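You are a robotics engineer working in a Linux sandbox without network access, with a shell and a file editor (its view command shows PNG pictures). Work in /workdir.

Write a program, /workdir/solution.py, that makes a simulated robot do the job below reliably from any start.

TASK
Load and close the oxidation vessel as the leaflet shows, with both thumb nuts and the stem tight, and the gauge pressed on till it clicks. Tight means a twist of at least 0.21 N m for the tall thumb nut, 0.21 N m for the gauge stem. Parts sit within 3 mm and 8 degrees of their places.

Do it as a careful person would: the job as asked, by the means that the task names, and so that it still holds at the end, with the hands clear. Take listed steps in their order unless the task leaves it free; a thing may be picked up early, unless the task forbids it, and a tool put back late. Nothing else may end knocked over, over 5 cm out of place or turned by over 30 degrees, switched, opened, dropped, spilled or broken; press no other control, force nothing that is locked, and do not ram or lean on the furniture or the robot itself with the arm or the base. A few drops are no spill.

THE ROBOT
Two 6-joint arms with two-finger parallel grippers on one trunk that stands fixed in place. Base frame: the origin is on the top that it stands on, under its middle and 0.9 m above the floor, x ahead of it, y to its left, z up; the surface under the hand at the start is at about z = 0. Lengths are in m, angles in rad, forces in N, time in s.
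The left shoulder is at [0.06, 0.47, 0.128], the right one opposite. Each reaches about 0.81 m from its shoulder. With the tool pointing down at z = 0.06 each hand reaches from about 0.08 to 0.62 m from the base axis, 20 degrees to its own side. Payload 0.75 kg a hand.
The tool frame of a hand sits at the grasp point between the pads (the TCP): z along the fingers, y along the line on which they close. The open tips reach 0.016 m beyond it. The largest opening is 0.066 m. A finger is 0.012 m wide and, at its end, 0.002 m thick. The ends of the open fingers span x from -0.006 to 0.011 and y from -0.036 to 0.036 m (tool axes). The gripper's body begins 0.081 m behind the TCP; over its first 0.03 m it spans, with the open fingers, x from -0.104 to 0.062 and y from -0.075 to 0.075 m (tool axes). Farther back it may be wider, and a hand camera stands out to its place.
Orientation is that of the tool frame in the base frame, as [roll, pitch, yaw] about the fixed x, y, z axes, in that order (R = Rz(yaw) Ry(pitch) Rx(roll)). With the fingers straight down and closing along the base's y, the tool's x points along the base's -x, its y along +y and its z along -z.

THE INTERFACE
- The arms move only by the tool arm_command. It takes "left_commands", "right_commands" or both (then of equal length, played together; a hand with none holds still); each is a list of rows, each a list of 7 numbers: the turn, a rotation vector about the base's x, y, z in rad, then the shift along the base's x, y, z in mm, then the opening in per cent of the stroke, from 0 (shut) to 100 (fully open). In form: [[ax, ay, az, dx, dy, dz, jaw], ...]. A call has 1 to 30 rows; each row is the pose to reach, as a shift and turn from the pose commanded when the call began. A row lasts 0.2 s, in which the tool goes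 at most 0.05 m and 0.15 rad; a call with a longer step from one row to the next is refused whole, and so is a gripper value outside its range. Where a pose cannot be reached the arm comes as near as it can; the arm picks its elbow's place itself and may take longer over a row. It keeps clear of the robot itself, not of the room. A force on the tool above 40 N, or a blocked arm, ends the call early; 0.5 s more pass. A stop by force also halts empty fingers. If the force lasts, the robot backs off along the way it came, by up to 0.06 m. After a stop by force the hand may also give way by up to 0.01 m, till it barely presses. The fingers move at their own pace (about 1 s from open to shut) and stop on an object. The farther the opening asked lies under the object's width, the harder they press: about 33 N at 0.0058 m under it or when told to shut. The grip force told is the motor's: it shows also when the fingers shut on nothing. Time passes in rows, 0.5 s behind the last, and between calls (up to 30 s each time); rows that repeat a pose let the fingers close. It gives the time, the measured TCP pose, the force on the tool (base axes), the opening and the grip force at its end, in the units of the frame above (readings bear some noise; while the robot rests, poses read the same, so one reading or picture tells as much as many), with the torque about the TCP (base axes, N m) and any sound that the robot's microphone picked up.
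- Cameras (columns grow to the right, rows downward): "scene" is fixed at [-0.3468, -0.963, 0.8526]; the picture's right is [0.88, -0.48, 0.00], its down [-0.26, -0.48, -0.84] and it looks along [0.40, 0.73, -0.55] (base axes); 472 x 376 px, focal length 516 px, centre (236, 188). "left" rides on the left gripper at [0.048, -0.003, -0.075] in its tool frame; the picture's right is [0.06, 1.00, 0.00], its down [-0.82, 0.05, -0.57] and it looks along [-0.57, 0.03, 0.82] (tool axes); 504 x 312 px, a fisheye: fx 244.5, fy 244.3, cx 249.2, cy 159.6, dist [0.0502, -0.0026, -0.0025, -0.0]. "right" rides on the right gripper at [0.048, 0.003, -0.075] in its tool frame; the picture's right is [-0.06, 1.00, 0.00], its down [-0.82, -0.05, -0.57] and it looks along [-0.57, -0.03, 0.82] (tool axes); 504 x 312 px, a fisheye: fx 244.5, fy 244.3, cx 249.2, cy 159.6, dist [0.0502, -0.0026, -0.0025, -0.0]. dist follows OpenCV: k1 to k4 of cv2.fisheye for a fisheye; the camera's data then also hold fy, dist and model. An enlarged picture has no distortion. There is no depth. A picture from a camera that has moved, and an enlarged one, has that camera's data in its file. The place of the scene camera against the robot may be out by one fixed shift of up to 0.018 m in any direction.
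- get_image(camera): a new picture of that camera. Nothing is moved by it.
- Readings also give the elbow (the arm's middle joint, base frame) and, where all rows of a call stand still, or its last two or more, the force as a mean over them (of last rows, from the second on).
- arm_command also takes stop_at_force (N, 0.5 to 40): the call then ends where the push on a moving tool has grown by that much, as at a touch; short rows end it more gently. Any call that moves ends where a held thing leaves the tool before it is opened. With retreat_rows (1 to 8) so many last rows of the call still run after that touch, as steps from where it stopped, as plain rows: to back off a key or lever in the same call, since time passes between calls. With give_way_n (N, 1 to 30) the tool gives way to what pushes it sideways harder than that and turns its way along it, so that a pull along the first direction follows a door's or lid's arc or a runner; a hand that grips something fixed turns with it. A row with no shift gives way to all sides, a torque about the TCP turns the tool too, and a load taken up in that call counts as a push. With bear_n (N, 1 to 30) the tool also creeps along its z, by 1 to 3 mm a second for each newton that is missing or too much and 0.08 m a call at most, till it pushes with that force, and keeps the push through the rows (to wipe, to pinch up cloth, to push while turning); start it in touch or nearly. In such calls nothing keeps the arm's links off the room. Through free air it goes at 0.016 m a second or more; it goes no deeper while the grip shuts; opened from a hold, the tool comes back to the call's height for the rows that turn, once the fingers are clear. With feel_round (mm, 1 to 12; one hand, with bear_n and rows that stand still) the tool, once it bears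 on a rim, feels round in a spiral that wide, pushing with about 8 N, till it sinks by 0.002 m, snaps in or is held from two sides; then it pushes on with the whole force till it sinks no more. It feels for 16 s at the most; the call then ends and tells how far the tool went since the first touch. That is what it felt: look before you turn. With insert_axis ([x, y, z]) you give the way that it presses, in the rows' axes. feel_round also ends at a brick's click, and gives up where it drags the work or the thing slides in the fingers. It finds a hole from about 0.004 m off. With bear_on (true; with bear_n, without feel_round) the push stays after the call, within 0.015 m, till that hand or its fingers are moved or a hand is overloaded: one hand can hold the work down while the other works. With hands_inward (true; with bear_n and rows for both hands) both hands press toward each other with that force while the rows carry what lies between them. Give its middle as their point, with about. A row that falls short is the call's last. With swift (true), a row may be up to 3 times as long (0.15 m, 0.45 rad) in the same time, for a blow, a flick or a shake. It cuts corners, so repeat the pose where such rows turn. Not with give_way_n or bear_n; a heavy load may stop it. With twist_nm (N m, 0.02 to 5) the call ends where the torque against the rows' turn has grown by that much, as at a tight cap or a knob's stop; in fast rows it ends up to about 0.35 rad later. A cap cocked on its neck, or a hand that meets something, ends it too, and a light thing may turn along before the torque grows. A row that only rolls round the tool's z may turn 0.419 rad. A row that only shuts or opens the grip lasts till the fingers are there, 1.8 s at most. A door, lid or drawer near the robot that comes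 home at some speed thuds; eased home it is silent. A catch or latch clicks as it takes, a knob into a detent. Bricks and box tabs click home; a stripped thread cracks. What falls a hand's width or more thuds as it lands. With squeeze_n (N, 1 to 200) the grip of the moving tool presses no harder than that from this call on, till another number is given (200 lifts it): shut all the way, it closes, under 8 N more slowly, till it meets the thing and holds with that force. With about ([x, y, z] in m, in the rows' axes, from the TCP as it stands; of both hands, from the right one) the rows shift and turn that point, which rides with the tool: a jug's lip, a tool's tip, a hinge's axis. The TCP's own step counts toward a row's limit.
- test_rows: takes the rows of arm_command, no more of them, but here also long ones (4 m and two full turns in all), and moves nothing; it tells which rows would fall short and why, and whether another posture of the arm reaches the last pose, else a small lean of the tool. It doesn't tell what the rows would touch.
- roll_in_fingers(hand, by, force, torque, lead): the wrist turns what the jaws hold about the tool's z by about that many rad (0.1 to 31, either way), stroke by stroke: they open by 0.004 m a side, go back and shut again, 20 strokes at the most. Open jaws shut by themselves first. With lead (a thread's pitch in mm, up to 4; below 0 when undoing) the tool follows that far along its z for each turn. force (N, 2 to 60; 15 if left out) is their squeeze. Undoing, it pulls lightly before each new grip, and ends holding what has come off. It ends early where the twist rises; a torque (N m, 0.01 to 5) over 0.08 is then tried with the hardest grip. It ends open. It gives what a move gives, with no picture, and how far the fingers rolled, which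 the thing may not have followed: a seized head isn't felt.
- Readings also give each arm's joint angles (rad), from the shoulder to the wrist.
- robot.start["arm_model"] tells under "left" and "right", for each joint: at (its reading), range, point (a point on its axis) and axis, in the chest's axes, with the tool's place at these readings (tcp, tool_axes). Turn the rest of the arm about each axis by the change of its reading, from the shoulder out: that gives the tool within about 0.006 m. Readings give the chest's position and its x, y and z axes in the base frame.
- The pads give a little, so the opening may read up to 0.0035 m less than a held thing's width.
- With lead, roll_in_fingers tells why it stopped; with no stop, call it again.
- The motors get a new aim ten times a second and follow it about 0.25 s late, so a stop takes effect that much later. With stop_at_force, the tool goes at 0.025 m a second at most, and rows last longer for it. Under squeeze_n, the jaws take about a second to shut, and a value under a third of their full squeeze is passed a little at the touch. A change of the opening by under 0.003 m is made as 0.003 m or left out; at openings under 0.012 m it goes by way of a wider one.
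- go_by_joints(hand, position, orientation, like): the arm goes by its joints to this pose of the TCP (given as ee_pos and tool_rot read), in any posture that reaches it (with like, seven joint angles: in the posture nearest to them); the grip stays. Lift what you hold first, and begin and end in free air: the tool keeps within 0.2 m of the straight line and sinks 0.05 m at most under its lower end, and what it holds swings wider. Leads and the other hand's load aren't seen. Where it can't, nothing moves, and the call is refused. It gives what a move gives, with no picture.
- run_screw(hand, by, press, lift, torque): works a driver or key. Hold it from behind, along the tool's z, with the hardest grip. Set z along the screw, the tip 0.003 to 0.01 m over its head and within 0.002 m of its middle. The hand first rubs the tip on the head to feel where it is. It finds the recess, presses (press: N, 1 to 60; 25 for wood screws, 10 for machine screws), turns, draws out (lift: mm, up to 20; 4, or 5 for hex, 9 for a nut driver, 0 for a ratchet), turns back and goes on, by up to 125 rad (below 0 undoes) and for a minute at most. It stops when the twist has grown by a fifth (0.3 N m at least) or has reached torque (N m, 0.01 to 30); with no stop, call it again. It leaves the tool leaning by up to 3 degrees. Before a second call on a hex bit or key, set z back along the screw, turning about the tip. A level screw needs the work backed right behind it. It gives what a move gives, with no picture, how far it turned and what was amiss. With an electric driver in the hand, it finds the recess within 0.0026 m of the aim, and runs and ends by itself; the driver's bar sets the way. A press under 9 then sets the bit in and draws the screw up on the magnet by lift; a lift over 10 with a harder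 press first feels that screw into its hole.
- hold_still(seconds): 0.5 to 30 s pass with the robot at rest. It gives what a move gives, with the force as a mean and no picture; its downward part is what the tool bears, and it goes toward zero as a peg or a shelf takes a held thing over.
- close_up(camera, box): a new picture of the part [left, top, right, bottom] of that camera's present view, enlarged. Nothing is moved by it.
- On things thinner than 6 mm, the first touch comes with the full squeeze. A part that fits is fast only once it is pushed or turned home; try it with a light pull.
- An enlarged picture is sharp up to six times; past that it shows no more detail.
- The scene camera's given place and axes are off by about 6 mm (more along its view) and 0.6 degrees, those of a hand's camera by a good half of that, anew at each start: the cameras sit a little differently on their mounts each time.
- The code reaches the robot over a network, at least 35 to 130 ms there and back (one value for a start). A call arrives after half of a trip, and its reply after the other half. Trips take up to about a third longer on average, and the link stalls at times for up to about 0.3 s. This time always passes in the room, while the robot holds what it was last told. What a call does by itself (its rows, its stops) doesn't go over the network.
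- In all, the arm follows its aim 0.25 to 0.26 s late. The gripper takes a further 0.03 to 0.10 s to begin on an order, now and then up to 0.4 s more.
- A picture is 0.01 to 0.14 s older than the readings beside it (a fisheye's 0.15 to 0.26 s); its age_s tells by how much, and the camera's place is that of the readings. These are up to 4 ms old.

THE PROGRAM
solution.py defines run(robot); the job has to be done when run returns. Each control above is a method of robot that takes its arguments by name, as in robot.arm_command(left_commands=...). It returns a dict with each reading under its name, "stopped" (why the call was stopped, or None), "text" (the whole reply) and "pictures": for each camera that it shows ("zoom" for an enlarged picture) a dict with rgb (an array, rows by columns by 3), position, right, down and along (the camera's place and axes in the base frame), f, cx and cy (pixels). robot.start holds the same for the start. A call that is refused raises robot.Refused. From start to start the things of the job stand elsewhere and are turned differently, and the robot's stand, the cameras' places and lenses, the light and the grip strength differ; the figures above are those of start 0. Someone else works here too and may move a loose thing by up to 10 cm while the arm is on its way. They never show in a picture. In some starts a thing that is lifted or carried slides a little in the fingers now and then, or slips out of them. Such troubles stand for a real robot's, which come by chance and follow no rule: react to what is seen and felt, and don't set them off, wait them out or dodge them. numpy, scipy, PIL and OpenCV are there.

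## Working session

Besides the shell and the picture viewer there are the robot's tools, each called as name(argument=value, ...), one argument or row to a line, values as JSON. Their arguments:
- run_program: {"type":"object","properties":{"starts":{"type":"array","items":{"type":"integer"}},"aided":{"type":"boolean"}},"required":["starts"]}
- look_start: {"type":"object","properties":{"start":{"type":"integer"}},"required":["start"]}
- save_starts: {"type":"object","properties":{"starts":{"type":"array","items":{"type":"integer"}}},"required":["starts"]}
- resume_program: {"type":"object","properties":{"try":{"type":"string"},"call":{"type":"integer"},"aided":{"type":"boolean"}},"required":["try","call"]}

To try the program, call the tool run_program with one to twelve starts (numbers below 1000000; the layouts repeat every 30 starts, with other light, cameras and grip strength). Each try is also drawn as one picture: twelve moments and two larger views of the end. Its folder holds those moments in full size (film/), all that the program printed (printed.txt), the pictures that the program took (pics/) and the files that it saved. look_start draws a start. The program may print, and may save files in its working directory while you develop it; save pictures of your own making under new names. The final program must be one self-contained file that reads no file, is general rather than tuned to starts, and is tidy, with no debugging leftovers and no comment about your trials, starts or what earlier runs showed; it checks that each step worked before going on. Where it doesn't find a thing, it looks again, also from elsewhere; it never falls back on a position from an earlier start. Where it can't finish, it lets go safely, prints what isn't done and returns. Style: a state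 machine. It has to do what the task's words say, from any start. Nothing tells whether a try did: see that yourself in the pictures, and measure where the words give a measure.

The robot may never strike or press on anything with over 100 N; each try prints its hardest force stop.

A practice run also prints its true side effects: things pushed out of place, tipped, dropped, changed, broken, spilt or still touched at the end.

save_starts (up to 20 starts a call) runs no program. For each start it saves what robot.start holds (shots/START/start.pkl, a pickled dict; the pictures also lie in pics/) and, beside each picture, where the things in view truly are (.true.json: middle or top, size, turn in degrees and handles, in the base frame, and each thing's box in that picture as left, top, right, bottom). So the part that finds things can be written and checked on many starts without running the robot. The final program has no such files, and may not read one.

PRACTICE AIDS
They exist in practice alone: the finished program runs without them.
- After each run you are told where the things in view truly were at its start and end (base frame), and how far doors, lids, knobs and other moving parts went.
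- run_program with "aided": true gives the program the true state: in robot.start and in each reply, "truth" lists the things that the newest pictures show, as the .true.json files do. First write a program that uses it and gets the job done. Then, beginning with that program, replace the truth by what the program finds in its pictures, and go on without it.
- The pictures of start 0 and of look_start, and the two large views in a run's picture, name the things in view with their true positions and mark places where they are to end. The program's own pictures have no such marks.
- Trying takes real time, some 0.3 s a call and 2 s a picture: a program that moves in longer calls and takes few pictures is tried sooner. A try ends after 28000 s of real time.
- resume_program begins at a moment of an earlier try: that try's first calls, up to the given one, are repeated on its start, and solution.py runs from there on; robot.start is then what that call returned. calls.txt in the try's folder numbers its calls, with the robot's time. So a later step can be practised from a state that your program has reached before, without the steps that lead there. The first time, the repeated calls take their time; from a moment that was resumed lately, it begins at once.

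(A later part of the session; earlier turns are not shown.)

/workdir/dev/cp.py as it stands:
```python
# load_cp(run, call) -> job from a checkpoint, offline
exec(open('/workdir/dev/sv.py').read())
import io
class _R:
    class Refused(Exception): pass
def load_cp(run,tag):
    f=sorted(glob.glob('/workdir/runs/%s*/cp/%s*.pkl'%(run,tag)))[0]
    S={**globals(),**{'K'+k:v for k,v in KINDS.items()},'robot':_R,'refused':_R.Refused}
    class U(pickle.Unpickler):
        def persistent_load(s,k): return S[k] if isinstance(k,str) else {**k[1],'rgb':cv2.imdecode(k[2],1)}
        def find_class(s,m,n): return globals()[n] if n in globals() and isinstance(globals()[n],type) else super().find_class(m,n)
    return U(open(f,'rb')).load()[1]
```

```bash
cd /workdir; cat src/00_head.py src/30_arm.py src/45_parts.py
```

```text
"""Loads and closes the oxidation vessel.

The hand cameras find every part by fitting its known shape to the edges in a
picture. The arms are calibrated against the finger tips and the bolted-down
vessel. A state machine then takes the parts one by one, in the leaflet's
order, through find, grasp, place and check.

Lengths are in metres, except in the shape tables, which are in millimetres.
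"""
import collections
import functools
import itertools

import cv2
import numpy as np
from scipy.optimize import least_squares
from scipy.spatial.transform import Rotation

MM = 0.001
UP = np.array([0.0, 0.0, 1.0])


# ---------------------------------------------------------------- geometry

def turn(vector):
    """Rotation matrix of a rotation vector."""
    return cv2.Rodrigues(np.asarray(vector, float))[0]


def turn_vector(matrix):
    return Rotation.from_matrix(matrix).as_rotvec()


def unit(v):
    return v / (np.linalg.norm(v, axis=-1, keepdims=True) + 1e-12)


def wrap(angle, period=2 * np.pi):
    return (angle + period / 2) % period - period / 2


def swing(a, b):
    """Shortest rotation that takes direction a to direction b."""
    axis = np.cross(a, b)
    return turn(unit(axis) * np.arctan2(np.linalg.norm(axis), a @ b))


class Pose:
    """A place p and an orientation R."""

    def __init__(self, p=(0, 0, 0), R=None):
        self.p = np.array(p, float)
        self.R = np.eye(3) if R is None else np.array(R, float)

    def __matmul__(self, other):
        return Pose(self.at(other.p), self.R @ other.R)

    def at(self, points):
        """Points of this frame, in the outer frame."""
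        return np.asarray(points) @ self.R.T + self.p

    def local(self, points):
        """Points of the outer frame, in this frame."""
        return (np.asarray(points) - self.p) @ self.R

    def inverse(self):
        return Pose(-self.p @ self.R, self.R.T)

    def moved(self, shift, spin=(0, 0, 0), about=None):
        """This pose turned about a point (its own by default), then shifted."""
        about = self.p if about is None else about
        S = turn(spin)
        return Pose(about + S @ (self.p - about) + shift, S @ self.R)

    def up(self, height):
        return Pose(self.p + height * UP, self.R)

    @property
    def axis(self):
        return self.R[:, 2]

    @property
    def yaw(self):
        return np.arctan2(self.R[1, 0] - self.R[0, 1], self.R[0, 0] + self.R[1, 1])

    @property
    def lean(self):
        return np.arccos(np.clip(self.R[2, 2], -1, 1))


def upright(p, yaw=0.0):
    return Pose(p, turn(yaw * UP))


def hand_turn(yaw, tilt=0.0, roll=0.0):
    """Fingers down, camera facing the heading yaw; a positive tilt raises the camera."""
    return turn(yaw * UP) @ np.diag([-1.0, 1.0, -1.0]) @ turn([0, tilt, 0]) @ turn([roll, 0, 0])


# --------------------------------------------------------------------- arm

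TOOL = np.array([[0.0, 0, 1], [0, 1, 0], [-1, 0, 0]])
LOWEST = np.array([-2.9, 0.22, 0.38, -1.9, 0.3, -2.88])
HIGHEST = np.array([2.9, 2.6, 2.75, 1.9, 2.13, 2.88])
PLAY = np.array([6, 11, 6, 3.5, 3.5, 8]) * 0.001
TIP = np.array([0, 0, 15.5]) * MM


class Linkage:
    """Kinematics: heading, shoulder, elbow, forearm roll, wrist pitch, wrist roll."""

    def __init__(self, model, chest):
        points = np.array(model["point"])
        self.shoulder = points[1] + chest
        self.upper = np.linalg.norm(points[3] - points[1])
        self.fore = np.linalg.norm(points[5] - points[3])
        self.hand = np.linalg.norm(model["tcp"] - points[5])

    def elbow(self, q):
        return self.shoulder + self.upper * turn(q[0] * UP) @ [np.cos(q[1]), 0, np.sin(q[1])]

    def pose(self, q):
        R = turn(q[0] * UP) @ turn([0, q[2] - q[1], 0])
        wrist = self.elbow(q) + self.fore * R[:, 0]
        R = R @ turn([q[3], 0, 0]) @ turn([0, q[4], 0]) @ turn([q[5], 0, 0]) @ TOOL
        return Pose(wrist + self.hand * R[:, 2], R)

    def joints(self, pose):
        w = pose.p - self.hand * pose.axis - self.shoulder
        a, b = self.upper, self.fore
        bend = np.arccos(np.clip((w @ w - a * a - b * b) / (2 * a * b), -1, 1))
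        heading = np.arctan2(w[1], w[0])
        lift = np.arctan2(w[2], np.hypot(w[0], w[1])) + np.arctan2(b * np.sin(bend), a + b * np.cos(bend))
        M = (turn(heading * UP) @ turn([0, bend - lift, 0])).T @ pose.R @ TOOL.T
        return np.array([heading, lift, bend, np.arctan2(M[1, 0], -M[2, 0]),
                         np.arccos(np.clip(M[0, 0], -1, 1)), np.arctan2(M[0, 1], M[0, 2])])


def finger_points(opening, levels):
    """Corners of both fingers' cross-sections at the given z of the tool frame."""
    back = (15.5 * MM - np.array(levels) * MM)[:, None]
    section = np.array([[8.6, 0], [3.8, 0], [-1.1, 0], [-1.1, 2.1], [3.8, 2.1], [8.6, 2.1]]) * MM
    growth = np.array([[0.2, 0.1], [0, 0.1], [-0.36, 0.1], [-0.3, 0.42], [0, 0.42], [0.2, 0.42]])
    x, y = (section + back[..., None] * growth).reshape(-1, 2).T
    z = np.repeat(np.array(levels) * MM, len(section))
    return [np.c_[x, side * (y + opening / 2), z] for side in (1, -1)]


def box_points(xs, ys, zs):
    sides = [np.linspace(a, b, 2 + int((b - a) / 22)) * MM for a, b in (xs, ys, zs)]
    return np.array(list(itertools.product(*sides)))


HAND_BODY = np.vstack([box_points((-21, 21), (-75, 75), (-100, -80)), box_points((-30, 28), (-75, 75), (-112, -106)),
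                       box_points((40, 64), (-14, 14), (-95, -68)), box_points((-104, -40), (-26, 26), (-150, -98)),
                       box_points((-35, 35), (-35, 35), (-230, -120))])


def told_camera(picture):
    axes = np.array([picture["right"], picture["down"], picture["along"]]).T
    return Pose(picture["position"], Rotation.from_matrix(axes).as_matrix())


class Trouble(Exception):
    """A step cannot go on as planned."""


class Arm:
    """One arm with its gripper and camera. All poses are true ones, as far as calibrated."""

    def __init__(self, robot, side, sounds):
        self.robot, self.side, self.sign, self.sounds = robot, side, 1 if side == "left" else -1, sounds
        self.links = Linkage(robot.start["arm_model"][side], robot.start["chest position"])
        self.read(robot.start)
        self.lens = {key: robot.start["pictures"][side][key] for key in ("f", "cx", "cy", "dist")}
        self.mount = self.told_mount = Pose(np.array([47.9, -2.85 * self.sign, -74.3]) * MM, Rotation.from_euler(
            "xyz", [-0.6125, 0.0007, np.pi / 2 - 0.06 * self.sign]).as_matrix())
        self.errors = np.zeros(9)
        self.aim, self.slack = self.q, np.zeros(6)
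        self.jaw = 100.0

    def read(self, reply):
        self.reply = reply
        turned = Rotation.from_euler("xyz", reply[self.side + "_tool_rot"]).as_matrix()
        self.q = self.links.joints(Pose(reply[self.side + "_ee_pos"], turned))
        self.opening = reply[self.side + "_grip_width"]
        self.sounds.append(reply.get("heard") or "")

    @property
    def pose(self):
        return self.links.pose(self.q + self.errors[:6])

    @property
    def aimed(self):
        """Where the tool would be if nothing held it back."""
        return self.links.pose(self.aim + self.errors[:6])

    def camera(self, q, errors):
        """The camera's pose, given the errors of the joint readings and of its mount's angles."""
        return self.links.pose(q + errors[:6]) @ self.mount.moved(0, errors[6:])

    def joints(self, pose):
        return self.links.joints(pose) - self.errors[:6]

    def reaches(self, pose, spare=0.0):
        q = self.joints(pose)
        return bool(np.all((q > LOWEST + spare) & (q < HIGHEST - spare)))

    def nearest(self, pose):
        """The pose itself, or one next to it that the joints allow. Where it is too far, the hand leans."""
        hinge = unit(np.cross(pose.p - self.links.shoulder, UP))
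        for lean in np.arange(0, 0.9, 0.01):
            q = self.joints(pose.moved(0, lean * hinge))
            if q[2] > LOWEST[2] and q[4] < HIGHEST[4]:
                break
        return self.links.pose(np.clip(q, LOWEST - 0.04, HIGHEST + 0.04) + self.errors[:6])

    def path(self, start, goal, step, spin, straight=True):
        """Poses from start to goal, along a straight line or as if the joints moved evenly."""
        a, b = self.links.joints(start), self.links.joints(goal)
        marks = [self.links.pose(q) for q in np.linspace(a, b, 5)]
        count = 1 + int(4 * max(max(np.linalg.norm(y.p - x.p) / step, np.linalg.norm(turn_vector(y.R @ x.R.T)) / spin)
                                for x, y in zip(marks, marks[1:])))
        shares = np.arange(1, count + 1) / count
        poses = [self.links.pose(a + (b - a) * t) for t in shares]
        if not straight:
            return poses
        spun = turn_vector(goal.R @ start.R.T)
        steady = np.linalg.norm(spun) < 0.2 and abs(b[5] - a[5]) < 3
        return [Pose(start.p + (goal.p - start.p) * t, turn(spun * t) @ start.R if steady else pose.R)
                for t, pose in zip(shares, poses)]

    def order(self, q):
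        """What the motors must be told for the joints to rest at q, against weight and friction."""
        forearm = np.cos(q[2] - q[1])
        return q + PLAY * self.slack + [0, 0.024 * np.cos(q[1]) + 0.006 * forearm, -0.01 * forearm, 0, 0, 0]

    def send(self, orders, **options):
        """Sends joint orders as rows, the first being the one in force; False if the robot stopped early."""
        here, *poses = map(self.links.pose, orders)
        rows = [[*turn_vector(pose.R @ here.R.T).tolist(), *((pose.p - here.p) / MM).tolist(), self.jaw]
                for pose in poses]
        self.read(self.robot.arm_command(**{self.side + "_commands": rows}, **options))
        if self.reply["stopped"]:
            self.aim = self.q
        return not self.reply["stopped"]

    def follow(self, poses, trust=1.0, rest=0, **options):
        """Runs through the poses; False if the robot stopped early.

        trust is the share of the final miss that later moves make up for: none where the tool may touch.
        """
        orders = [self.order(self.aim)]
        for q in map(self.joints, poses):
            self.slack, self.aim = np.clip(self.slack + (q - self.aim) / 0.003, -1, 1), q
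            a, b = self.links.pose(orders[-1]), self.links.pose(self.order(q))
            parts = 1 + int(max(np.linalg.norm(b.p - a.p) / 0.047, np.linalg.norm(turn_vector(b.R @ a.R.T)) / 0.138))
            orders += list(np.linspace(orders[-1], self.order(q), parts + 1)[1:])
        orders += orders[-1:] * rest
        if not all(self.send(orders[first:first + 31], **options) for first in range(0, len(orders) - 1, 30)):
            return False
        self.aim = self.aim + trust * (self.q - self.aim)
        return True

    def move(self, goal, speed=0.15, **options):
        return self.follow(self.path(self.aimed, goal, 0.2 * speed, 0.125), **options)

    def lead_in(self, goal):
        """The last poses before a goal. Coming the same way each time, the joints stick the same way."""
        back = 0.012 * UP + 0.007 * unit(np.cross(UP, goal.p - self.links.shoulder))
        return [self.nearest(goal.moved(back * share)) for share in (1, 1, 0.93, 0.8, 0.62, 0.42, 0.23, 0.08)] + [goal]

    def approach(self, goal, within, tries=4, point=(0, 0, 0)):
        """Backs off a little and comes down on the goal, till a point of the tool is right over its place."""
        poses = self.lead_in(goal)
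        for k in range(tries):
            self.follow(self.path(self.aimed, poses[0], 0.01, 0.1)[:-1] + poses, 1 / (1 + k), rest=1)
            miss = goal.at(point) - self.pose.at(point)
            log("   approach", miss * 1000)
            if np.linalg.norm(miss * [1, 1, 0.12]) < within * (1 + 0.15 * k):
                break

    def push(self, shift, speed=0.04, rest=1, **options):
        """Moves on from where the tool aims, expecting a touch."""
        return self.move(self.aimed.moved(shift), speed, trust=0, rest=rest, **options)

    def back_off(self, distance, way=None):
        """Draws the hand back along its fingers, or along the given way."""
        tool = self.pose
        self.aim = self.q
        self.move(self.nearest(tool.moved(distance * (-tool.axis if way is None else way))), 0.08, rest=1)

    def spin(self, angle, step=0.4, **options):
        """Rolls the wrist; gives how far it has turned."""
        start, axis = self.q[5], self.links.pose(self.order(self.aim)).axis
        rows = [[*(axis * part).tolist(), 0, 0, 0, self.jaw] for part in np.linspace(0, angle, 2 + int(abs(angle) / step))]
        self.read(self.robot.arm_command(**{self.side + "_commands": rows[1:]}, **options))
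        self.aim, self.slack[5] = np.r_[self.aim[:5], self.q[5]], np.sign(angle)
        return self.q[5] - start

    @property
    def twist(self):
        """The torque with which the fingers turn a thing, the wrist's own friction included."""
        return -self.pose.axis @ self.reply[self.side + "_moment"]

    def bear(self, force, rows):
        """Presses straight down with a force."""
        self.send([self.aim] * (1 + rows), bear_n=force, insert_axis=[0, 0, -1])
        self.aim = self.q

    def open_to(self, width, **options):
        self.jaw = float(np.clip((width + 0.7 * MM) / (0.68 * MM), 0, 100)) if width > 0 else 0.0
        self.send([self.aim] * 2, **options)

    def snap(self, box):
        """An enlarged picture, with the joint readings and the opening that go with it."""
        picture = self.robot.close_up(camera=self.side, box=[int(edge) for edge in box])["pictures"]["zoom"]
        self.q = self.links.joints(told_camera(picture) @ self.told_mount.inverse())
        return picture, self.q, self.opening

    def view(self, shot):
        picture, q, opening = shot
        tool = self.links.pose(q + self.errors[:6])
        fingers = [tool.at(points) for points in finger_points(opening - 1 * MM, (16, -45))]
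        return View(picture, self.camera(q, self.errors), fingers)

    def box_round(self, points, margin):
        """The square of the camera's picture that holds the points."""
        v = self.camera(self.q, self.errors).local(points)
        aside = np.hypot(v[:, 0], v[:, 1]) + 1e-9
        angle = np.arctan2(aside, v[:, 2])
        bent = self.lens["f"] * angle * (1 + self.lens["dist"][0] * angle ** 2)
        pixels = np.clip([self.lens["cx"], self.lens["cy"]] + v[:, :2] * (bent / aside)[:, None], 0, [504, 312])
        half = np.clip(np.ptp(pixels, axis=0).max() / 2 + self.lens["f"] * margin / np.linalg.norm(v, axis=1).min(),
                       42, 130)
        x, y = np.clip((pixels.min(0) + pixels.max(0)) / 2, half, np.array([504, 312]) - half)
        return x - half, y - half, x + half, y + half

    def look(self, points, margin=0.008):
        return self.view(self.snap(self.box_round(points, margin)))

    def find_camera(self, shots):
        """Sets the camera's place on the hand by the outline of the finger tips, which all shots share."""
        picture, _, opening = shots[0]
        picture = dict(picture, rgb=np.percentile([shot[0]["rgb"] for shot in shots], 75, axis=0))
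        corners = np.array([[8.6, 0, 15.5], [-1.1, 0, 15.5], [-12.4, 3.05, -15.8], [8.6, 2.06, 15.5], [15, 15.3, -15.8]])
        corners = corners * MM + [0, opening / 2, 0]
        points, along = [], []
        for side in ([1, 1, 1], [1, -1, 1]):
            for a, b, count, first, last in ((0, 1, 8, 0.15, 0.85), (1, 2, 14, 0.06, 0.7), (3, 4, 14, 0.06, 0.45)):
                way = corners[b] - corners[a]
                points += [(corners[a] + way * t) * side for t in np.linspace(first, last, count)]
                along += [way * side] * count
        points, along, view, shift = np.array(points), np.array(along), View(picture, self.mount), np.zeros(3)
        for reach in (40, 25, 12, 6, 3, 3):
            pixels = view.pixel(points - shift)
            way = unit(view.pixel(points - shift + 0.01 * along) - pixels)
            normal = np.c_[way[:, 1], -way[:, 0]]
            inside = np.repeat(pixels.reshape(2, -1, 2).mean(1), len(pixels) // 2, 0)
            normal *= np.sign(((pixels - inside) * normal).sum(1))[:, None]
            offset, clear = nearest_edges(view, pixels, normal, np.zeros(len(pixels)), np.ones(len(pixels)), reach)
            found = pixels + normal * offset[:, None]
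            best = least_squares(lambda s: ((view.pixel(points - s * MM) - found) * normal).sum(1) * clear,
                                 shift / MM, loss="cauchy", f_scale=reach / 4)
            shift = best.x * MM
        if np.mean((abs(best.fun) < 1.5) & (clear > 0.5)) < 0.6:
            raise Trouble("the %s camera does not show the finger tips" % self.side)
        self.mount = self.mount.moved(shift)
# ------------------------------------------------------------------- parts

def resting(shape, degrees, headings=1, level=0):
    """Poses of a shape that leans so far, its middle over the origin and its lowest point at that level."""
    R = turn([0, np.radians(degrees), 0]) @ turn(np.pi / 2 * UP)
    lowest = ((shape.skin() - shape.middle) @ R[2]).min()
    return [upright((level * MM - lowest) * UP, 2 * np.pi * k / headings) @ Pose(-R @ shape.middle, R)
            for k in range(headings)]


class Kind:
    """A kind of part, and how it is found, held and seated. Lengths are given in millimetres.

    sure: the least score at which a search counts it as found.
    grips: a width to span, its height on the part, and how far behind the finger tips it is held.
    The first grip is the one to seat it with. ends: a grip along its axis, for when it lies in a tight place.
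    squeeze: in newtons. room: how much wider the fingers open.
    wall: a ring is held by its wall, so far from its middle.
    seat: the height of its bottom on its base. entry: the height at which it first meets it.
    over: it is carried to so far above its entry.
    drop: it is let go so far above its seat. thread: it is screwed down by so much, in so many turns.
    touch: a grip that only sets the finger tips on its top. forces: what they then press with, in newtons.
    ribs: the places along its board where a flat part may lie. Off them it takes its last grip.
    leans: the degrees by which it may lean when it does not stand. It can be laid down at the first.
    """

    def __init__(self, shape, sure, grips, squeeze, seat, entry, over=12, ends=(), room=16, wall=0, drop=0,
                 thread=0, turns=0, touch=None, forces=(), ribs=(), leans=()):
        self.shape, self.sure, self.grips, self.ends, self.squeeze = shape, sure, grips, ends, squeeze
        self.ribs, self.flat, self.turns, self.touch, self.forces = np.array(ribs) * MM, bool(ribs), turns, touch, forces
        self.seat, self.entry, self.hover, self.room, self.wall, self.drop, self.thread = (
            np.array([seat, entry, entry - seat + over, room, wall, drop, thread]) * MM)
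        self.standing = resting(shape, 0, 16 if shape is HEAD else 1, 16 * self.flat)[:8]
        self.lying = resting(shape, leans[0], 14) if leans else []
        self.fallen = [pose for lean in leans for pose in resting(shape, lean, 14 if lean < 180 else 1)]
        self.fallen += [resting(shape, 0, level=level)[0] for level in (0, 8) if ribs]
        self.hooked = resting(shape, 29, 10) if ribs else []


# The most distinct come first: what has been found is left out of the search for the rest.
KINDS = {
    "coil": Kind(COIL, 0.42, [(37.6, 71, 4)], 6, seat=3, entry=84, drop=15, leans=[90]),
    "ring": Kind(RING, 0.42, [(5.7, 2, 1.5)], 12, seat=-13, entry=9,
                 over=20, room=12, wall=26.6, drop=23.5, touch=(51, 3, 0), forces=[5], ribs=[-60]),
    "cover": Kind(COVER, 0.42, [(15, 14, 3), (46, 6, 3)], 12, seat=80.8, entry=84, leans=[66, 153, 180]),
    "gauge": Kind(GAUGE, 0.38, [(52, 29, 6)], 200, seat=50, entry=61,
                  touch=(0, 38.5, 0), forces=[16, 23, 30], leans=[90, 41, 180]),
    "head": Kind(HEAD, 0.3, [(56, 26, 10)], 200, seat=92, entry=110, over=20, leans=[96]),
    "nut": Kind(NUT, 0.3, [(27.8, 34, 4)], 200, seat=102, entry=110, thread=7.3, turns=5.85,
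                ends=[(40, 20, 3)], leans=[84, 60, 110, 180]),
    "stem": Kind(STEM, 0.3, [(27.6, 10, 4), (18.5, 54, 4)], 200, seat=42, entry=50, thread=6, turns=4,
                 ends=[(16, 8, -7)], leans=[95, 75, 115, 180]),
    "washer": Kind(WASHER, 0.45, [(20, 1, 3.5), (20, 1, 1)], 20, seat=100, entry=110, drop=3.5, ribs=[10, 60]),
    "gasket": Kind(GASKET, 0.27, [(24, 1, 3.5), (24, 1, 1)], 20, seat=40, entry=50, drop=3.5, ribs=[12]),
    "spring": Kind(SPRING, 0.3, [(22.4, 11, 4)], 6, seat=9, entry=17, leans=[90]),
    "liner": Kind(LINER, 0.22, [(46, 78, 6)], 12, seat=20, entry=88, leans=[90]),
}


class Hold(Pose):
    """The tool's pose in a part's frame.

    What is to be spun is held on the wrist's axis, all else mid-pad. Tilted finger tips work with their lower corner.
    """

    def __init__(self, kind, grip, yaw, tilt, firm=False):
        self.grip, self.tilt = grip, tilt
        self.width, level, deep = np.array(grip) * MM
        self.centre, self.opening, wall = level * UP, min(self.width + kind.room, 0.066), kind.wall
        R = hand_turn(yaw, 0, tilt) if grip in kind.ends else hand_turn(yaw, tilt)
        pad = 1 * MM if kind.thread and not tilt and not firm else 3.5 * MM
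        if grip == kind.touch:
            self.opening, wall, pad = self.width, 0, pad - 4.8 * MM * np.sign(tilt)
        elif deep < 2 * MM:
            pad -= 2.8 * MM * np.sign(tilt)
        self.loose = self.width + 4.5 * MM if wall else self.opening
        super().__init__(self.centre - R @ [pad, wall, 15.5 * MM - deep], R)


class Part(Thing):
    """A loose part. It goes on its base, so many millimetres along the line of the studs."""

    def __init__(self, name, base, aside=0):
        super().__init__(name, KINDS[name].shape)
        self.kind, self.base, self.aside = KINDS[name], base, aside * MM
        self.last_seen = None
        self.rib_heading = None
        self.in_hand = None
        self.turns_left = self.kind.turns
        self.passes_left = 2 if self.kind.thread else int(name == "gauge")
        self.failures = []
        self.rests = 0

    def on_rib(self, pose):
        return self.rib_heading is not None and bool(RIB_LEVEL < pose.p[2] < 2 * RIB_LEVEL)

    def seat(self, base=None, height=0.0):
        """Its place on its base, which may be given another pose than the believed one."""
        base = base or (self.base.pose if self.base.seated else self.base.seat())
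        return base @ Pose([self.aside, 0, self.kind.seat + height])
```

```bash
cd /workdir; cat src/60_scene.py src/70_plan.py
```

```text
# ------------------------------------------------------------------- scene

ROUND = np.vstack([np.eye(3), -np.eye(3)])


class Scene(Room):
    """The room with the vessel and its parts, and the looks that keep track of them."""

    def __init__(self, arms):
        super().__init__(arms)
        self.arms = arms
        self.vessel = Thing("vessel", VESSEL, seated=True)
        self.sightings = []
        self.empty_places = []
        self.seen = None
        liner, head = Part("liner", self.vessel), Part("head", self.vessel)
        cover, stem = Part("cover", liner), Part("stem", head)
        self.parts = [liner, Part("coil", liner), cover, Part("spring", cover), Part("ring", cover), head,
                      *[Part(name, self.vessel, x) for name in ("washer", "nut") for x in (STUD, -STUD)],
                      Part("gasket", head), stem, Part("gauge", stem)]
        self.things += [self.vessel] + self.parts

    def stack(self, without=None):
        """The vessel and all that is seated on it, as one shape."""
        shape = VESSEL
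        for part in self.parts:
            if part.seated and part is not without and part.name != "coil":
                shape = shape.plus(part.shape, self.vessel.pose.inverse() @ part.pose)
        return shape

    def sight_vessel(self, arm, shot, blur):
        """Adds a picture of the vessel to the calibration; False if it does not show it well."""
        view, known = arm.view(shot), sum(sighting[0] is arm for sighting in self.sightings)
        found = fit(view, VESSEL, [self.vessel.pose], spread(0.03 / (1 + known) ** 0.6, 0.06), tries=8)
        if found.quality < 0.48 or found.count < 200:
            return False
        self.sightings.append((arm, shot[1], view.camera.inverse() @ found.pose, blur))
        self.vessel.pose = calibrate(self.sightings, self.arms, self.vessel.pose)
        return True

    def find_vessel(self, shots):
        rests, fits = resting(VESSEL, 0, 12)[:6], []
        for arm, shot in shots:
            view = arm.view(shot)
            for pose in search(view, VESSEL, rests, keep=1):
                found = fit(view, VESSEL, [pose], spread(0.02, (0.06, 0.06, 0.2)), tries=2)
                if found.count > 100 and np.linalg.norm(found.pose.p[:2]) > 0.12:
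                    fits.append((found.quality * min(found.count, 300), found.pose, view, arm, shot))
        fits.sort(key=lambda entry: -entry[0])
        for _, pose, _, arm, shot in fits:
            if not self.sightings:
                same = {view: other for _, other, view, _, _ in fits if np.linalg.norm(other.p - pose.p) < 0.09}
                self.vessel.pose = headed(VESSEL, pose, same)
            if np.linalg.norm(pose.p - self.vessel.pose.p) < 0.09:
                self.sight_vessel(arm, shot, 2.5)
        if not self.sightings:
            raise Trouble("the vessel is not to be seen")

    def locate(self, parts, shots, fallen=False, surer=0.0):
        """Looks for the parts in the shots and sets the poses of those that it finds."""
        views, stack = [arm.view(shot) for arm, shot in shots], [(self.stack(), self.vessel.pose)]
        for view in views:
            view.hide(self.leaflet.at(list(itertools.product([0], (-0.215, 0.215), (0, 0.31)))))
            for part in self.parts:
                if part.pose and not part.seated:
                    view.hide(part.skin)
        for name, kind in KINDS.items():
            wanted = [part for part in parts if part.name == name]
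            rests = kind.standing + (kind.fallen if fallen else kind.lying if kind.thread else [])
            places = self.candidates(views, kind, rests, stack, kind.sure + surer) if wanted else ()
            for part, (score, pose, each) in zip(wanted, places):
                part.pose = part.last_seen = headed(HEAD, pose, each) if name == "head" and pose.lean < 0.3 else pose
                log("located", name, round(score, 2), part.middle, np.degrees(pose.lean).round())
                if kind.flat and (pose.p[2] > RIB_LEVEL or not fallen):
                    self.find_ribs([arm.view(shot) for arm, shot in shots], part)
                for view in views:
                    view.hide(each.get(view, pose).at(kind.shape.skin()))

    def candidates(self, views, kind, rests, others, least):
        """The places where the views show a part of this kind with at least that score, the surest first."""
        shape, tried = kind.shape, []
        for view in views:
            for pose in search(view, shape, rests):
                middle = pose.at(shape.middle)
                known = any(np.linalg.norm(middle - other.at(shape.middle)) < 0.012
                            and (score > 0.5 or np.linalg.norm(other.R - pose.R) < 0.3) for score, other, _ in tried)
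                if (not known and abs(middle[1] - self.vessel.pose.p[1]) < 0.52 and likeness(view, shape, pose) > 0.1
                        and self.distance(middle[None], self.boards)[0] > 0):
                    found = judge(views, shape, pose, others)
                    tried.append(judge(views, shape, found[1], others) if found[0] > 0.6 * kind.sure else found)
        sure = []
        for score, pose, each in sorted(tried, key=lambda found: -found[0]):
            middle = pose.at(shape.middle)
            score *= 0.7 ** sum(its is kind and np.linalg.norm(middle - place) < 0.02 for its, place in self.empty_places)
            if score > least and all(np.linalg.norm((middle - other.at(shape.middle))[:2]) > 1.9 * shape.radius
                                     for _, other, _ in sure):
                sure.append((score, pose, each))
        log("  candidates", [round(found[0], 2) for found in sorted(tried, key=lambda found: -found[0])[:6]])
        return sure

    def find_ribs(self, views, part):
        """Finds the board that a flat part lies on, and so the way its rib runs."""
        board = self.boards[part.name == "gasket"]
        pose = find_board(views, board, part)
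        part.rib_heading = pose and pose.yaw + np.pi / 2
        board.pose = pose or board.pose

    def hiding(self, part):
        """The things near a part that may hide some of it."""
        return [(thing.shape, thing.pose) for thing in [self.vessel] + self.parts if thing is not part and thing.pose
                and np.linalg.norm(thing.middle - part.middle) < thing.shape.size + part.shape.size + 0.03]

    def as_seen(self, pose):
        """A place on the vessel, by the latest sight of the vessel."""
        return self.seen @ self.vessel.pose.inverse() @ pose

    def sight(self, arm, part, doubt):
        """Fits a resting part again; gives its pose as seen from where the hand is."""
        if part.seated:
            self.inspect(arm, part, min(doubt, 4 * MM))
            return self.as_seen(part.pose)
        kind, guess, lean, others = part.kind, part.pose, 0.03 + 5 * doubt, self.hiding(part)
        if guess.lean < (0.3 if part.name == "spring" else 0.12):
            guess, lean = guess.moved(0, turn_vector(swing(guess.axis, UP)), part.middle), 0.012
        rests = [rest.moved(part.middle * [1, 1, 0]) for rest in kind.standing + kind.fallen if doubt > 5 * MM]
        view = arm.look(part.skin, 0.006 + 2.5 * doubt)
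        close = spread((doubt, doubt, 1.5 * MM + 0.25 * doubt), (lean, lean, 0.02 + 10 * doubt))
        loose = spread((doubt + 2 * MM, doubt + 2 * MM, 5 * MM), 0.15 if rests or kind.flat else 2 * lean)
        found = fit_anyhow(view, part.shape, guess, close, [guess] + rests, loose, others)
        if part.name == "head" and rests and found.pose.lean < 0.3:
            found = fit(view, HEAD, [headed(HEAD, found.pose, {view: found.pose})], close, others)
        if found.quality < 0.24:
            self.empty_places.append((part.kind, part.middle))
            part.pose = None
            raise Trouble("the %s is not where it was" % part.name)
        part.pose = part.last_seen = found.pose
        return found.pose

    def sight_held(self, arm, part, view, others=()):
        """Fits the held part; it may have slid and swivelled between the pads."""
        tool = arm.pose
        held, grip = tool @ part.in_hand, tool.at([3.5 * MM, 0, 12 * MM])
        swivel = 0.015 if part.name == "spring" else 0.11
        found = fit_anyhow(view, part.shape, held, spread((1.2 * MM, 0.5 * MM, 1.2 * MM), (0.015, 0.03, 0.03), tool.R),
                           [held.moved(0, k * swivel * tool.R[:, 1], grip) for k in (0, -2, 2, -4, 4)],
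                           spread((5 * MM, 0.7 * MM, 5 * MM), (0.03, swivel, 0.03), tool.R), others)
        if found.quality < 0.22:
            raise Trouble("the %s is not seen in the hand" % part.name)
        part.in_hand = tool.inverse() @ found.pose

    def sight_both(self, arm, part, doubt):
        """Fits the held part and the vessel in one picture; gives the pose of the part's base as seen from here."""
        held, stack = arm.pose @ part.in_hand, self.stack()
        entry = part.seat(height=part.kind.entry - part.kind.seat)
        view = arm.look(np.vstack([held.at(part.shape.skin()), entry.at(0.035 * ROUND)]))
        self.sight_held(arm, part, view, [(stack, self.seen)])
        found = fit(view, stack, [self.seen], spread((doubt, doubt, min(doubt, 2.5 * MM)), 0.01),
                    [(part.shape, arm.pose @ part.in_hand)])
        if found.quality < 0.22:
            raise Trouble("the vessel is not seen under the %s" % part.name)
        self.seen = found.pose
        return self.as_seen(part.base.pose)

    def inspect(self, arm, part, doubt):
        """Takes a picture of the part's seat, and fits the vessel in it."""
        seat = self.as_seen(part.seat())
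        view = arm.look(seat.at(np.vstack([part.shape.skin(), 0.035 * ROUND])))
        self.seen = fit(view, self.stack(part), [self.seen], spread(doubt, 0.01), [(part.shape, seat)]).pose
        return view

    def off_seat(self, view, part):
        """The fit of a part against its seat, or None if the view does not show it there."""
        seat, others = self.as_seen(part.seat()), [(self.stack(part), self.seen)]
        found = fit_anyhow(view, part.shape, seat, spread((MM, MM, 1.5 * MM + part.kind.thread / 2), 0.02),
                           [seat] + [seat @ pose for pose in part.kind.hooked],
                           spread((2.5 * MM, 2.5 * MM, 6 * MM), (0.12, 0.12, 0.03)), others)
        if part.name in ("head", "washer", "stem"):
            there = found.quality > 0.37 + 0.4 * found.pose.lean
        else:
            there = found.quality > 0.27 and (part.name in ("coil", "nut")
                                              or likeness(view, part.shape, found.pose, others) > 0.6)
        if part.name == "head":
            found.pose = headed(HEAD, found.pose, {view: found.pose})
        found.pose = seat.inverse() @ found.pose
        log("inspect", part.name, found.quality, there, found.pose.p * 1000, np.degrees(found.pose.lean))
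        sunk = found.pose.p[2] < -(3 if part.name == "ring" else 6) * MM - part.kind.thread / 2
        return found if there and found.count > 70 and not sunk else None
# ---------------------------------------------------------------- planning

Move = collections.namedtuple("Move", "score arm hold rest", defaults=(0.0, None, None, None))
TILTS = np.radians([0, -15, 15, -30, -45])


def best(moves):
    return max(moves, key=lambda move: move.score, default=Move())


def both_ways(*degrees):
    return sorted({sign * np.radians(angle) for angle in degrees for sign in (1, -1)})


def chain(*eases):
    return 0.7 * min(eases) + 0.3 * np.mean(eases) if min(eases) > 0 else 0.0


class Planner:
    """Plans the next move of one part: an arm, a hold and, unless it goes to its seat, a rest on the table."""

    def __init__(self, scene, part, busy):
        self.scene, self.part, self.kind, self.busy = scene, part, part.kind, busy
        self.standing = functools.cache(self.standing)

    def ease(self, arm, tool, opening, ignore, back):
        """How well a pose and the way into it suit the arm; at zero or below they do not."""
        poses = [tool.moved(back * t) for t in (0, 0.3, 1)]
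        if not all(arm.reaches(pose) for pose in poses):
            return -1.0
        gap = min(self.scene.clearance(arm, pose, min(opening, 0.066), None, ignore) for pose in poses)
        q = arm.joints(tool)
        free = 0.4 + min(np.min([q - LOWEST, HIGHEST - q]), 0.6)
        failed = sum(its is arm and np.linalg.norm(pose.p - tool.p) < 0.06 and np.linalg.norm(pose.R - tool.R) < 0.6
                     for its, pose in self.part.failures)
        return min(gap / 0.012, 1.0) * free * min(q[2] / 0.7, 1.0) * 0.5 ** failed if gap > 0 else gap

    def on_table(self, arm, pose, hold):
        tool, ignore = pose @ hold, [self.part] + self.scene.boards * self.part.on_rib(pose)
        return self.ease(arm, tool, hold.opening, ignore, -0.06 * tool.axis)

    def yaws(self, pose, grip, tilt):
        """The yaws of the holds that suit the part as it rests, each with its merit; the plainest comes first."""
        if 0.5 < pose.lean < 2.8:
            low, fingers = pose.R.T @ -UP, Hold(self.kind, grip, 0, tilt).axis
            level = np.arctan2(low[1], low[0]) - np.arctan2(fingers[1], fingers[0])
            return [(level + roll, 1 - 0.8 * abs(roll)) for roll in (0, 0.3, -0.3, 0.55, -0.55)]
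        if self.part.name == "head":
            middle, aside = np.pi / 2, 0.45
        elif self.part.on_rib(pose):
            middle, aside = self.part.rib_heading - pose.yaw, 0.22
        else:
            return [(k * np.pi / 12, 1) for k in range(24)]
        return [(middle + flip + k * aside, 1 - 0.1 * abs(k)) for flip in (0, np.pi) for k in (0, 1, -1)]

    def spans(self, hold):
        """Whether the fingers stay clear of the part but for where they grip it."""
        fingers = hold.at(np.vstack(finger_points(hold.width + 2 * MM, np.arange(15.5, -30, -3))))
        return self.kind.wall or hold.grip in self.kind.ends or self.part.shape.distance(fingers).min() > -1.5 * MM

    def takes(self, pose, tilts, grips, count=None):
        """The easiest way to take the part from that pose, for each arm, grip and tilt that allow one."""
        for arm, grip, tilt in itertools.product(self.scene.arms, grips, tilts):
            holds = [(merit, Hold(self.kind, grip, yaw, tilt)) for yaw, merit in self.yaws(pose, grip, tilt)[:count]]
            move = best(Move(merit * self.on_table(arm, pose, hold), arm, hold) for merit, hold in holds if self.spans(hold))
            if move.score > 0:
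                yield move

    def placing(self, arm, hold, in_hand=None):
        """The best way to put the part in: its seat, turned about its axis."""
        part, kind, moves = self.part, self.kind, []
        ignore = [part, part.base]
        if part.name in ("liner", "coil", "cover", "spring", "ring"):
            ignore += [self.scene.vessel] + [other for other in self.scene.parts if other.seated]
        count = 2 if part.name == "head" or part.name == "ring" and part.seated else 24
        for k in range(count):
            seat = (part.pose if part.seated else part.seat()).moved(0, UP * 2 * np.pi * k / count)
            tool = seat @ (in_hand.inverse() if in_hand else hold)
            ease = self.ease(arm, tool.up(kind.drop + 0.004), hold.width + 0.01, ignore,
                             (kind.entry - kind.seat - kind.drop + 0.002) * UP)
            if kind.thread:
                ease *= 1 - 0.15 * (arm.joints(tool)[5] + 2.3)
            moves.append(Move(ease, arm, hold, seat))
        return best(moves)

    def seating(self, pose):
        """The best way to take the part from that pose straight to its seat; the camera must see past it."""
        found, grip = Move(), self.kind.grips[-1 if self.kind.flat and not self.part.on_rib(pose) else 0]
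        for tilt in [0] if self.kind.thread else TILTS:
            if found.score < 0.5:
                found = best([found] + [
                    Move(chain(take, self.placing(arm, hold).score) * (1 - 0.45 * abs(tilt)) * self.liking(arm), arm, hold)
                    for take, arm, hold, _ in self.takes(pose, [tilt], [grip])])
        return found

    def liking(self, arm):
        return 1.0 if arm is self.busy else 0.93

    def spots(self):
        """Free places on the table from which the part can be seated, with their worth."""
        scene, part, spots = self.scene, self.part, []
        grid = np.array(list(itertools.product(np.arange(0.14, 0.5, 0.025), np.arange(-0.3, 0.34, 0.025), [0])))
        grid[:, 1] += scene.vessel.pose.p[1]
        gap = np.min([scene.distance(grid + height * UP, [part]) for height in (0.005, 0.04, 0.085)]
                     + [scene.beside_boards(grid) + 0.01], 0)
        able = [arm for arm in scene.arms if self.placing(arm, Hold(self.kind, self.kind.grips[0], 0, 0)).score > 0]
        reach = np.min([np.linalg.norm((grid - arm.links.shoulder)[:, :2], axis=1) for arm in able or scene.arms], 0)
        handy = (6 * np.minimum(gap, 0.085) - 0.9 * np.linalg.norm(grid - part.middle, axis=1)
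                 - 8 * np.maximum(abs(reach - 0.39) - 0.12, 0))
        for k in np.argsort(-handy):
            if (len(spots) < 16 and gap[k] > 0.025 + part.shape.radius
                    and all(np.linalg.norm(grid[k] - spot) > 0.04 for spot in spots)):
                spots.append(grid[k])
        worths = [self.seating(upright(spot)).score * (1 - 0.01 * rank) for rank, spot in enumerate(spots)]
        return [(worth, spot) for worth, spot in zip(worths, spots) if worth > 0]

    def standing(self, arm, grip, tilt):
        """The best way to stand the part on a free spot, as a pose of the tool."""
        hold, found = Hold(self.kind, grip, 0, tilt), Move()
        for worth, spot in self.spots:
            if chain(worth, 1) > found.score + 0.05:
                found = best([found] + [Move(chain(worth, self.on_table(arm, pose, hold)), arm, hold, pose @ hold)
                                        for pose in (upright(spot, k * np.pi / 6) for k in range(12))])
        return found

    def righting(self, pose, count=None):
        """The best way to take the part from that pose and stand it on a free spot."""
        moves, tilts = [], both_ways(36, 44, 52, 60, 70) if pose.lean > 1 else both_ways(0, 20, 40)
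        for take, arm, hold, _ in self.takes(pose, tilts, self.kind.grips, count):
            put = self.standing(arm, hold.grip, hold.tilt)
            if put.score > 0:
                score = chain(take, put.score) * self.liking(arm) * (1 - 0.3 * abs(abs(hold.tilt) - pose.lean / 2))
                moves.append(Move(score, arm, hold, put.rest @ hold.inverse()))
        return best(moves)

    def relaying(self, pose):
        """The best way to lay the part down where and how it can be stood up next."""
        rests, found = [rest.moved(spot) for _, spot in self.spots for rest in self.kind.lying], Move()
        worth = functools.cache(lambda rest: self.righting(rest, 1).score)
        takes = [*self.takes(pose, both_ways(45, 60, 75, 90, 105, 120, 135), self.kind.grips),
                 *self.takes(pose, both_ways(90), self.kind.ends)]
        for take, arm, hold, _ in sorted(takes, key=lambda move: -move.score):
            level = Hold(self.kind, hold.grip, self.yaws(self.kind.lying[0], hold.grip, hold.tilt)[0][0], hold.tilt)
            merit = self.liking(arm) * (0.6 - 0.1 * abs(abs(hold.tilt) - pose.lean) - 0.1 * (hold.grip in self.kind.ends))
            for rest in rests:
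                enough = (found.score + 0.03) / merit
                put = self.on_table(arm, rest, level) if chain(take, 1, 1) > enough else 0
                if chain(take, put, 1) > enough:
                    found = best([found, Move(merit * chain(take, put, worth(rest)), arm, hold, rest @ level @ hold.inverse())])
        return found

    def finishing(self):
        """The best way to get the fingers to the part on its seat, to tighten or to press it."""
        kind, moves = self.kind, []
        grip = kind.touch or kind.grips[0]
        for arm, tilt in itertools.product(self.scene.arms, TILTS if self.part.name == "gauge" else [0]):
            score, _, _, seat = self.placing(arm, Hold(kind, grip, 0, tilt))
            if score > 0:
                moves.append(Move(score * self.liking(arm) * (1 - 1.1 * abs(tilt)), arm,
                                  Hold(kind, grip, seat.yaw - self.part.pose.yaw, tilt, firm=True)))
        return best(moves)

    def next_move(self):
        if self.part.seated:
            return self.finishing()
        pose = self.part.pose.up(max(self.scene.floor(self.part.middle[None])[0] - self.part.skin[:, 2].min(), 0))
        move = self.seating(pose)
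        if move.score <= 0.3 * (self.part.rests == 0 and not self.kind.flat):
            other = self.righting(pose)
            if other.score < 0.4 and pose.lean > 0.5:
                other = best([other, self.relaying(pose)])
            move = other if 0.6 * other.score > move.score else move
        return move
```

```bash
cd /workdir; cat dev/lg; cat dev/ringstat.py; ls runs | tail -30; cat exp/hooks.py
```

```text
#!/bin/bash
# lg RUN_START from to [grep -v pattern]
d=$(ls -d /workdir/runs/$1* | tail -1)
awk -v a=${2:-0} -v b=${3:-99999} '{n=substr($1,2)+0; if($0 !~ /^\[/ || (n>=a && n<=b)) print}' $d/log.txt | grep -v -E "joints allow|of its own|stops so far|${4:-   approach}" | sed -e 's/  */ /g' -e 's/\[ /[/g' -e 's/np.float64//g'| cut -c1-${W:-240}
exec(open('/workdir/dev/cp.py').read())
import re
rows=[]
for R in sorted(glob.glob('/workdir/runs/0%s_start*'%sys.argv[1])):
    if not os.path.exists(R+'/log.txt'): continue
    L=open(R+'/log.txt').read()
    for cp in sorted(glob.glob(R+'/cp/*_insert_ring.pkl')):
        n=int(os.path.basename(cp)[:4])
        try: job=load_cp(os.path.basename(R),'%04d_insert'%n)
        except Exception as e: continue
        t=L[re.search(r'\[%d \d+\] STATE insert ring'%n,L).start():][:3500]
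        lo=re.findall(r'lowered \[(.*?)\] wanted (\S+) (\S+)',t.split('STATE release')[0])
        m=re.search(r'(?:TRUTH check ring|ring is not home) (\[.*)',t)
        if not m or not eval(m[1]): continue
        tr=eval(m[1])[0]; miss=np.array(lo[-1][0].split(),float); held=job.held; tool=job.arm.pose
        d=unit((tool.at(TIP)-held.p)*[1,1,0]); s=np.cross(UP,d)
        f=re.findall(r'(f\d+_RING) q (\S+)',t[t.index('STATE check'):m.start()]); f=max(f,key=lambda x:float(x[1]))[0]
        P=Pose(*pickle.load(open(R+'/fits/%s.pkl'%f,'rb'))['pose']); hi=-unit(P.axis*[1,1,0])
        tip=job.part.in_hand.local(TIP)[2]*1000
        rows.append((os.path.basename(R),miss@d,miss@s,miss[2],tip,np.degrees(held.axis@d),tr[1],np.degrees(np.arctan2(hi@s,hi@d)) if tr[1]>5 else 0,np.degrees(job.move.hold.tilt)))
for r in sorted(rows,key=lambda r:r[1]): print(r[0],'out %.1f side %.1f z %.1f tip %.1f lean %.1f | tilt %d high %.0f  hand %.0f'%r[1:])
033_start56
034_start54
035_start46
036_start46
037_start46
038_start46
039_start58
039_start59
039_start60
039_start63
039_start66
039_start67
039_start68
039_start71
039_start75
039_start80
039_start84
039_start86
040_start100
040_start101
040_start90
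040_start91
040_start92
040_start93
040_start94
040_start95
040_start96
040_start97
040_start98
040_start99
import pickle,base64,time,os,io,traceback
np.set_printoptions(precision=2,suppress=True,linewidth=200)
DEV=dict(n=0,calls=0,log=open('log.txt','w'),robot=None,clock=0,job=None)
def log(*a): print('[%d %.0f]'%(DEV['calls'],DEV['clock']),*[round(x,4) if isinstance(x,float) else x for x in a],file=DEV['log'],flush=True)
class Spy:
    def __init__(s,robot): s.robot=robot; s.start=robot.start; s.Refused=robot.Refused; s.truth={}; s.latest={}; s.keys=set(robot.start); s.note(robot.start)
    def note(s,r):
        seen={}
        for t in r.get('truth',[]): seen.setdefault(t['name'],[]).append(t)
        s.truth.update(seen); s.latest=seen; DEV['clock']=r.get('clock',DEV['clock'])
    def __getattr__(s,name):
        def call(**k):
            try: r=getattr(s.robot,name)(**k)
            except s.Refused as e: DEV['calls']+=1; log('REFUSED',name,e); raise
            DEV['calls']+=1; s.note(r)
            if r.get('stopped'): log('STOP',name,r['stopped'])
            for key,val in r.items():
                if key not in s.keys and 'mean force' not in key and 'joints allow' not in key and 'of its own' not in key and 'stops so far' not in key and key not in('fingers rolled','strokes','stopped','text','truth'): log('NOTE',name,key,val)
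            return r
        return call
NAMES={'liner':'glass liner','coil':'copper coil','cover':'white liner cover','spring':'hold-down spring','ring':'black seal ring','head':'steel vessel head','washer':'steel washer','nut':'tall thumb nut','gasket':'copper gasket','stem':'gauge stem','gauge':'pressure gauge'}
def tz(name): return [(t['centre'],t['tilt'],t['foot_top_z'][0],t['yaw']) for t in DEV['robot'].latest.get(NAMES[name],[])]
def shape_name(shape): return next((k for k,v in globals().items() if v is shape),'mix')
_fit=fit
def fit(view,shape,guesses,stiffness,others=(),tries=4):
    f=_fit(view,shape,guesses,stiffness,others,tries)
    if tries>2:
        DEV['n']+=1; nm='f%03d_%s'%(DEV['n'],shape_name(shape)); os.makedirs('fits',exist_ok=True)
        g=min(guesses,key=lambda g:np.linalg.norm(turn_vector(f.pose.R@g.R.T)))
        log(' ',nm,'q %.2f n %d'%(f.quality,f.count),'p',np.round(f.pose.p*1000,1),'d',np.round((f.pose.at(shape.middle)-g.at(shape.middle))*1000,1),'lean %.1f'%np.degrees(f.pose.lean))
        P=lambda p:(p.p,p.R)
        pickle.dump(dict(png=cv2.imencode('.jpg',view.rgb,[1,95])[1],f=view.f,centre=view.centre,free=np.packbits(view.free),camera=P(view.camera),shape=shape_name(shape),bodies=shape.bodies,guesses=[P(g) for g in guesses],stiffness=stiffness,others=[(o.bodies,P(p)) for o,p in others],pose=P(f.pose),quality=f.quality,truth=DEV['robot'].latest,state=DEV['job'].state.__name__),open('fits/%s.pkl'%nm,'wb'))
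    return f
def shared(): return {**{k:v for k,v in globals().items() if isinstance(v,Shape) or isinstance(v,type) and v.__module__==Pose.__module__},**{'K'+k:v for k,v in KINDS.items()},'robot':DEV['robot'],'refused':DEV['robot'].Refused}
def dumps(job):
    ids={id(v):k for k,v in shared().items()}
    class P(pickle.Pickler):
        def persistent_id(s,o):
            if id(o) in ids: return ids[id(o)]
            if isinstance(o,dict) and 'rgb' in o: return ('pic',{k:v for k,v in o.items() if k!='rgb'},cv2.imencode('.jpg',o['rgb'],[1,93])[1])
    for a in job.arms: a.reply={k:v for k,v in a.reply.items() if k not in('pictures','truth')}
    b=io.BytesIO(); P(b).dump((DEV['calls'],job)); return b.getvalue()
def loads(blob):
    S=shared()
    class U(pickle.Unpickler):
        def persistent_load(s,k): return S[k] if isinstance(k,str) else {**k[1],'rgb':cv2.imdecode(k[2],1)}
    return U(io.BytesIO(blob)).load()
_follow=Arm.follow
def follow(self,poses,*a,**k):
    q0=self.q; ok=_follow(self,poses,*a,**k); g=poses[-1]; e=turn_vector(self.pose.R@g.R.T)
    if np.linalg.norm(e)>.05: log('      big miss',self.side,((self.pose.p-g.p)*1000).round(1),np.degrees(e).round(1),'q0',q0.round(2),'q',self.q.round(2),'dq',((self.q-self.joints(g))*1000).round())
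    return ok
Arm.follow=follow
def watch(name):
    state=getattr(Job,name)
    @functools.wraps(state)
    def watched(self):
        os.makedirs('cp',exist_ok=True); p=self.part; tag='%04d_%s_%s'%(DEV['calls'],name,p.name if p else '')
        if name not in('choose','release'): open('cp/%s.pkl'%tag,'wb').write(dumps(self))
        if name!='choose': log('STATE',name,p and p.name,self.arm and self.arm.side)
        if DEV.get('until') and DEV['until'](self,name): return None
        try: nxt=state(self)
        except Trouble as e: log('TROUBLE',name,e,p and tz(p.name)); raise
        if name=='plan': m=self.move; log('PLAN %.2f'%m.score,m.arm.side,m.hold.grip,'tilt %.0f'%np.degrees(m.hold.tilt),m.arm.joints(p.pose@m.hold),m.rest and (m.rest.p*1000,np.degrees(m.rest.lean).round()))
        if name in('check','reach','find','examine','insert'): log('TRUTH',name,p.name,tz(p.name))
        return nxt
    setattr(Job,name,watched)
for _n in 'survey calibrate take_stock choose find examine plan reach lift set_down carry align insert screw tighten press release check revisit recover give_up clear_hands report'.split(): watch(_n)
def run(robot):
    r=DEV['robot']=Spy(robot)
    if robot.start['clock']>.01 and 'STATES' in globals(): DEV['calls'],job=loads(base64.b64decode(STATES[-1]))
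    else: job=Job(r)
    DEV['job']=job
    if 'prepare' in globals(): prepare(job)
    try: job.run()
    except Exception: log('CRASH',traceback.format_exc()); print(traceback.format_exc()[-600:])
    if 'afterwards' in globals(): afterwards(job)
```

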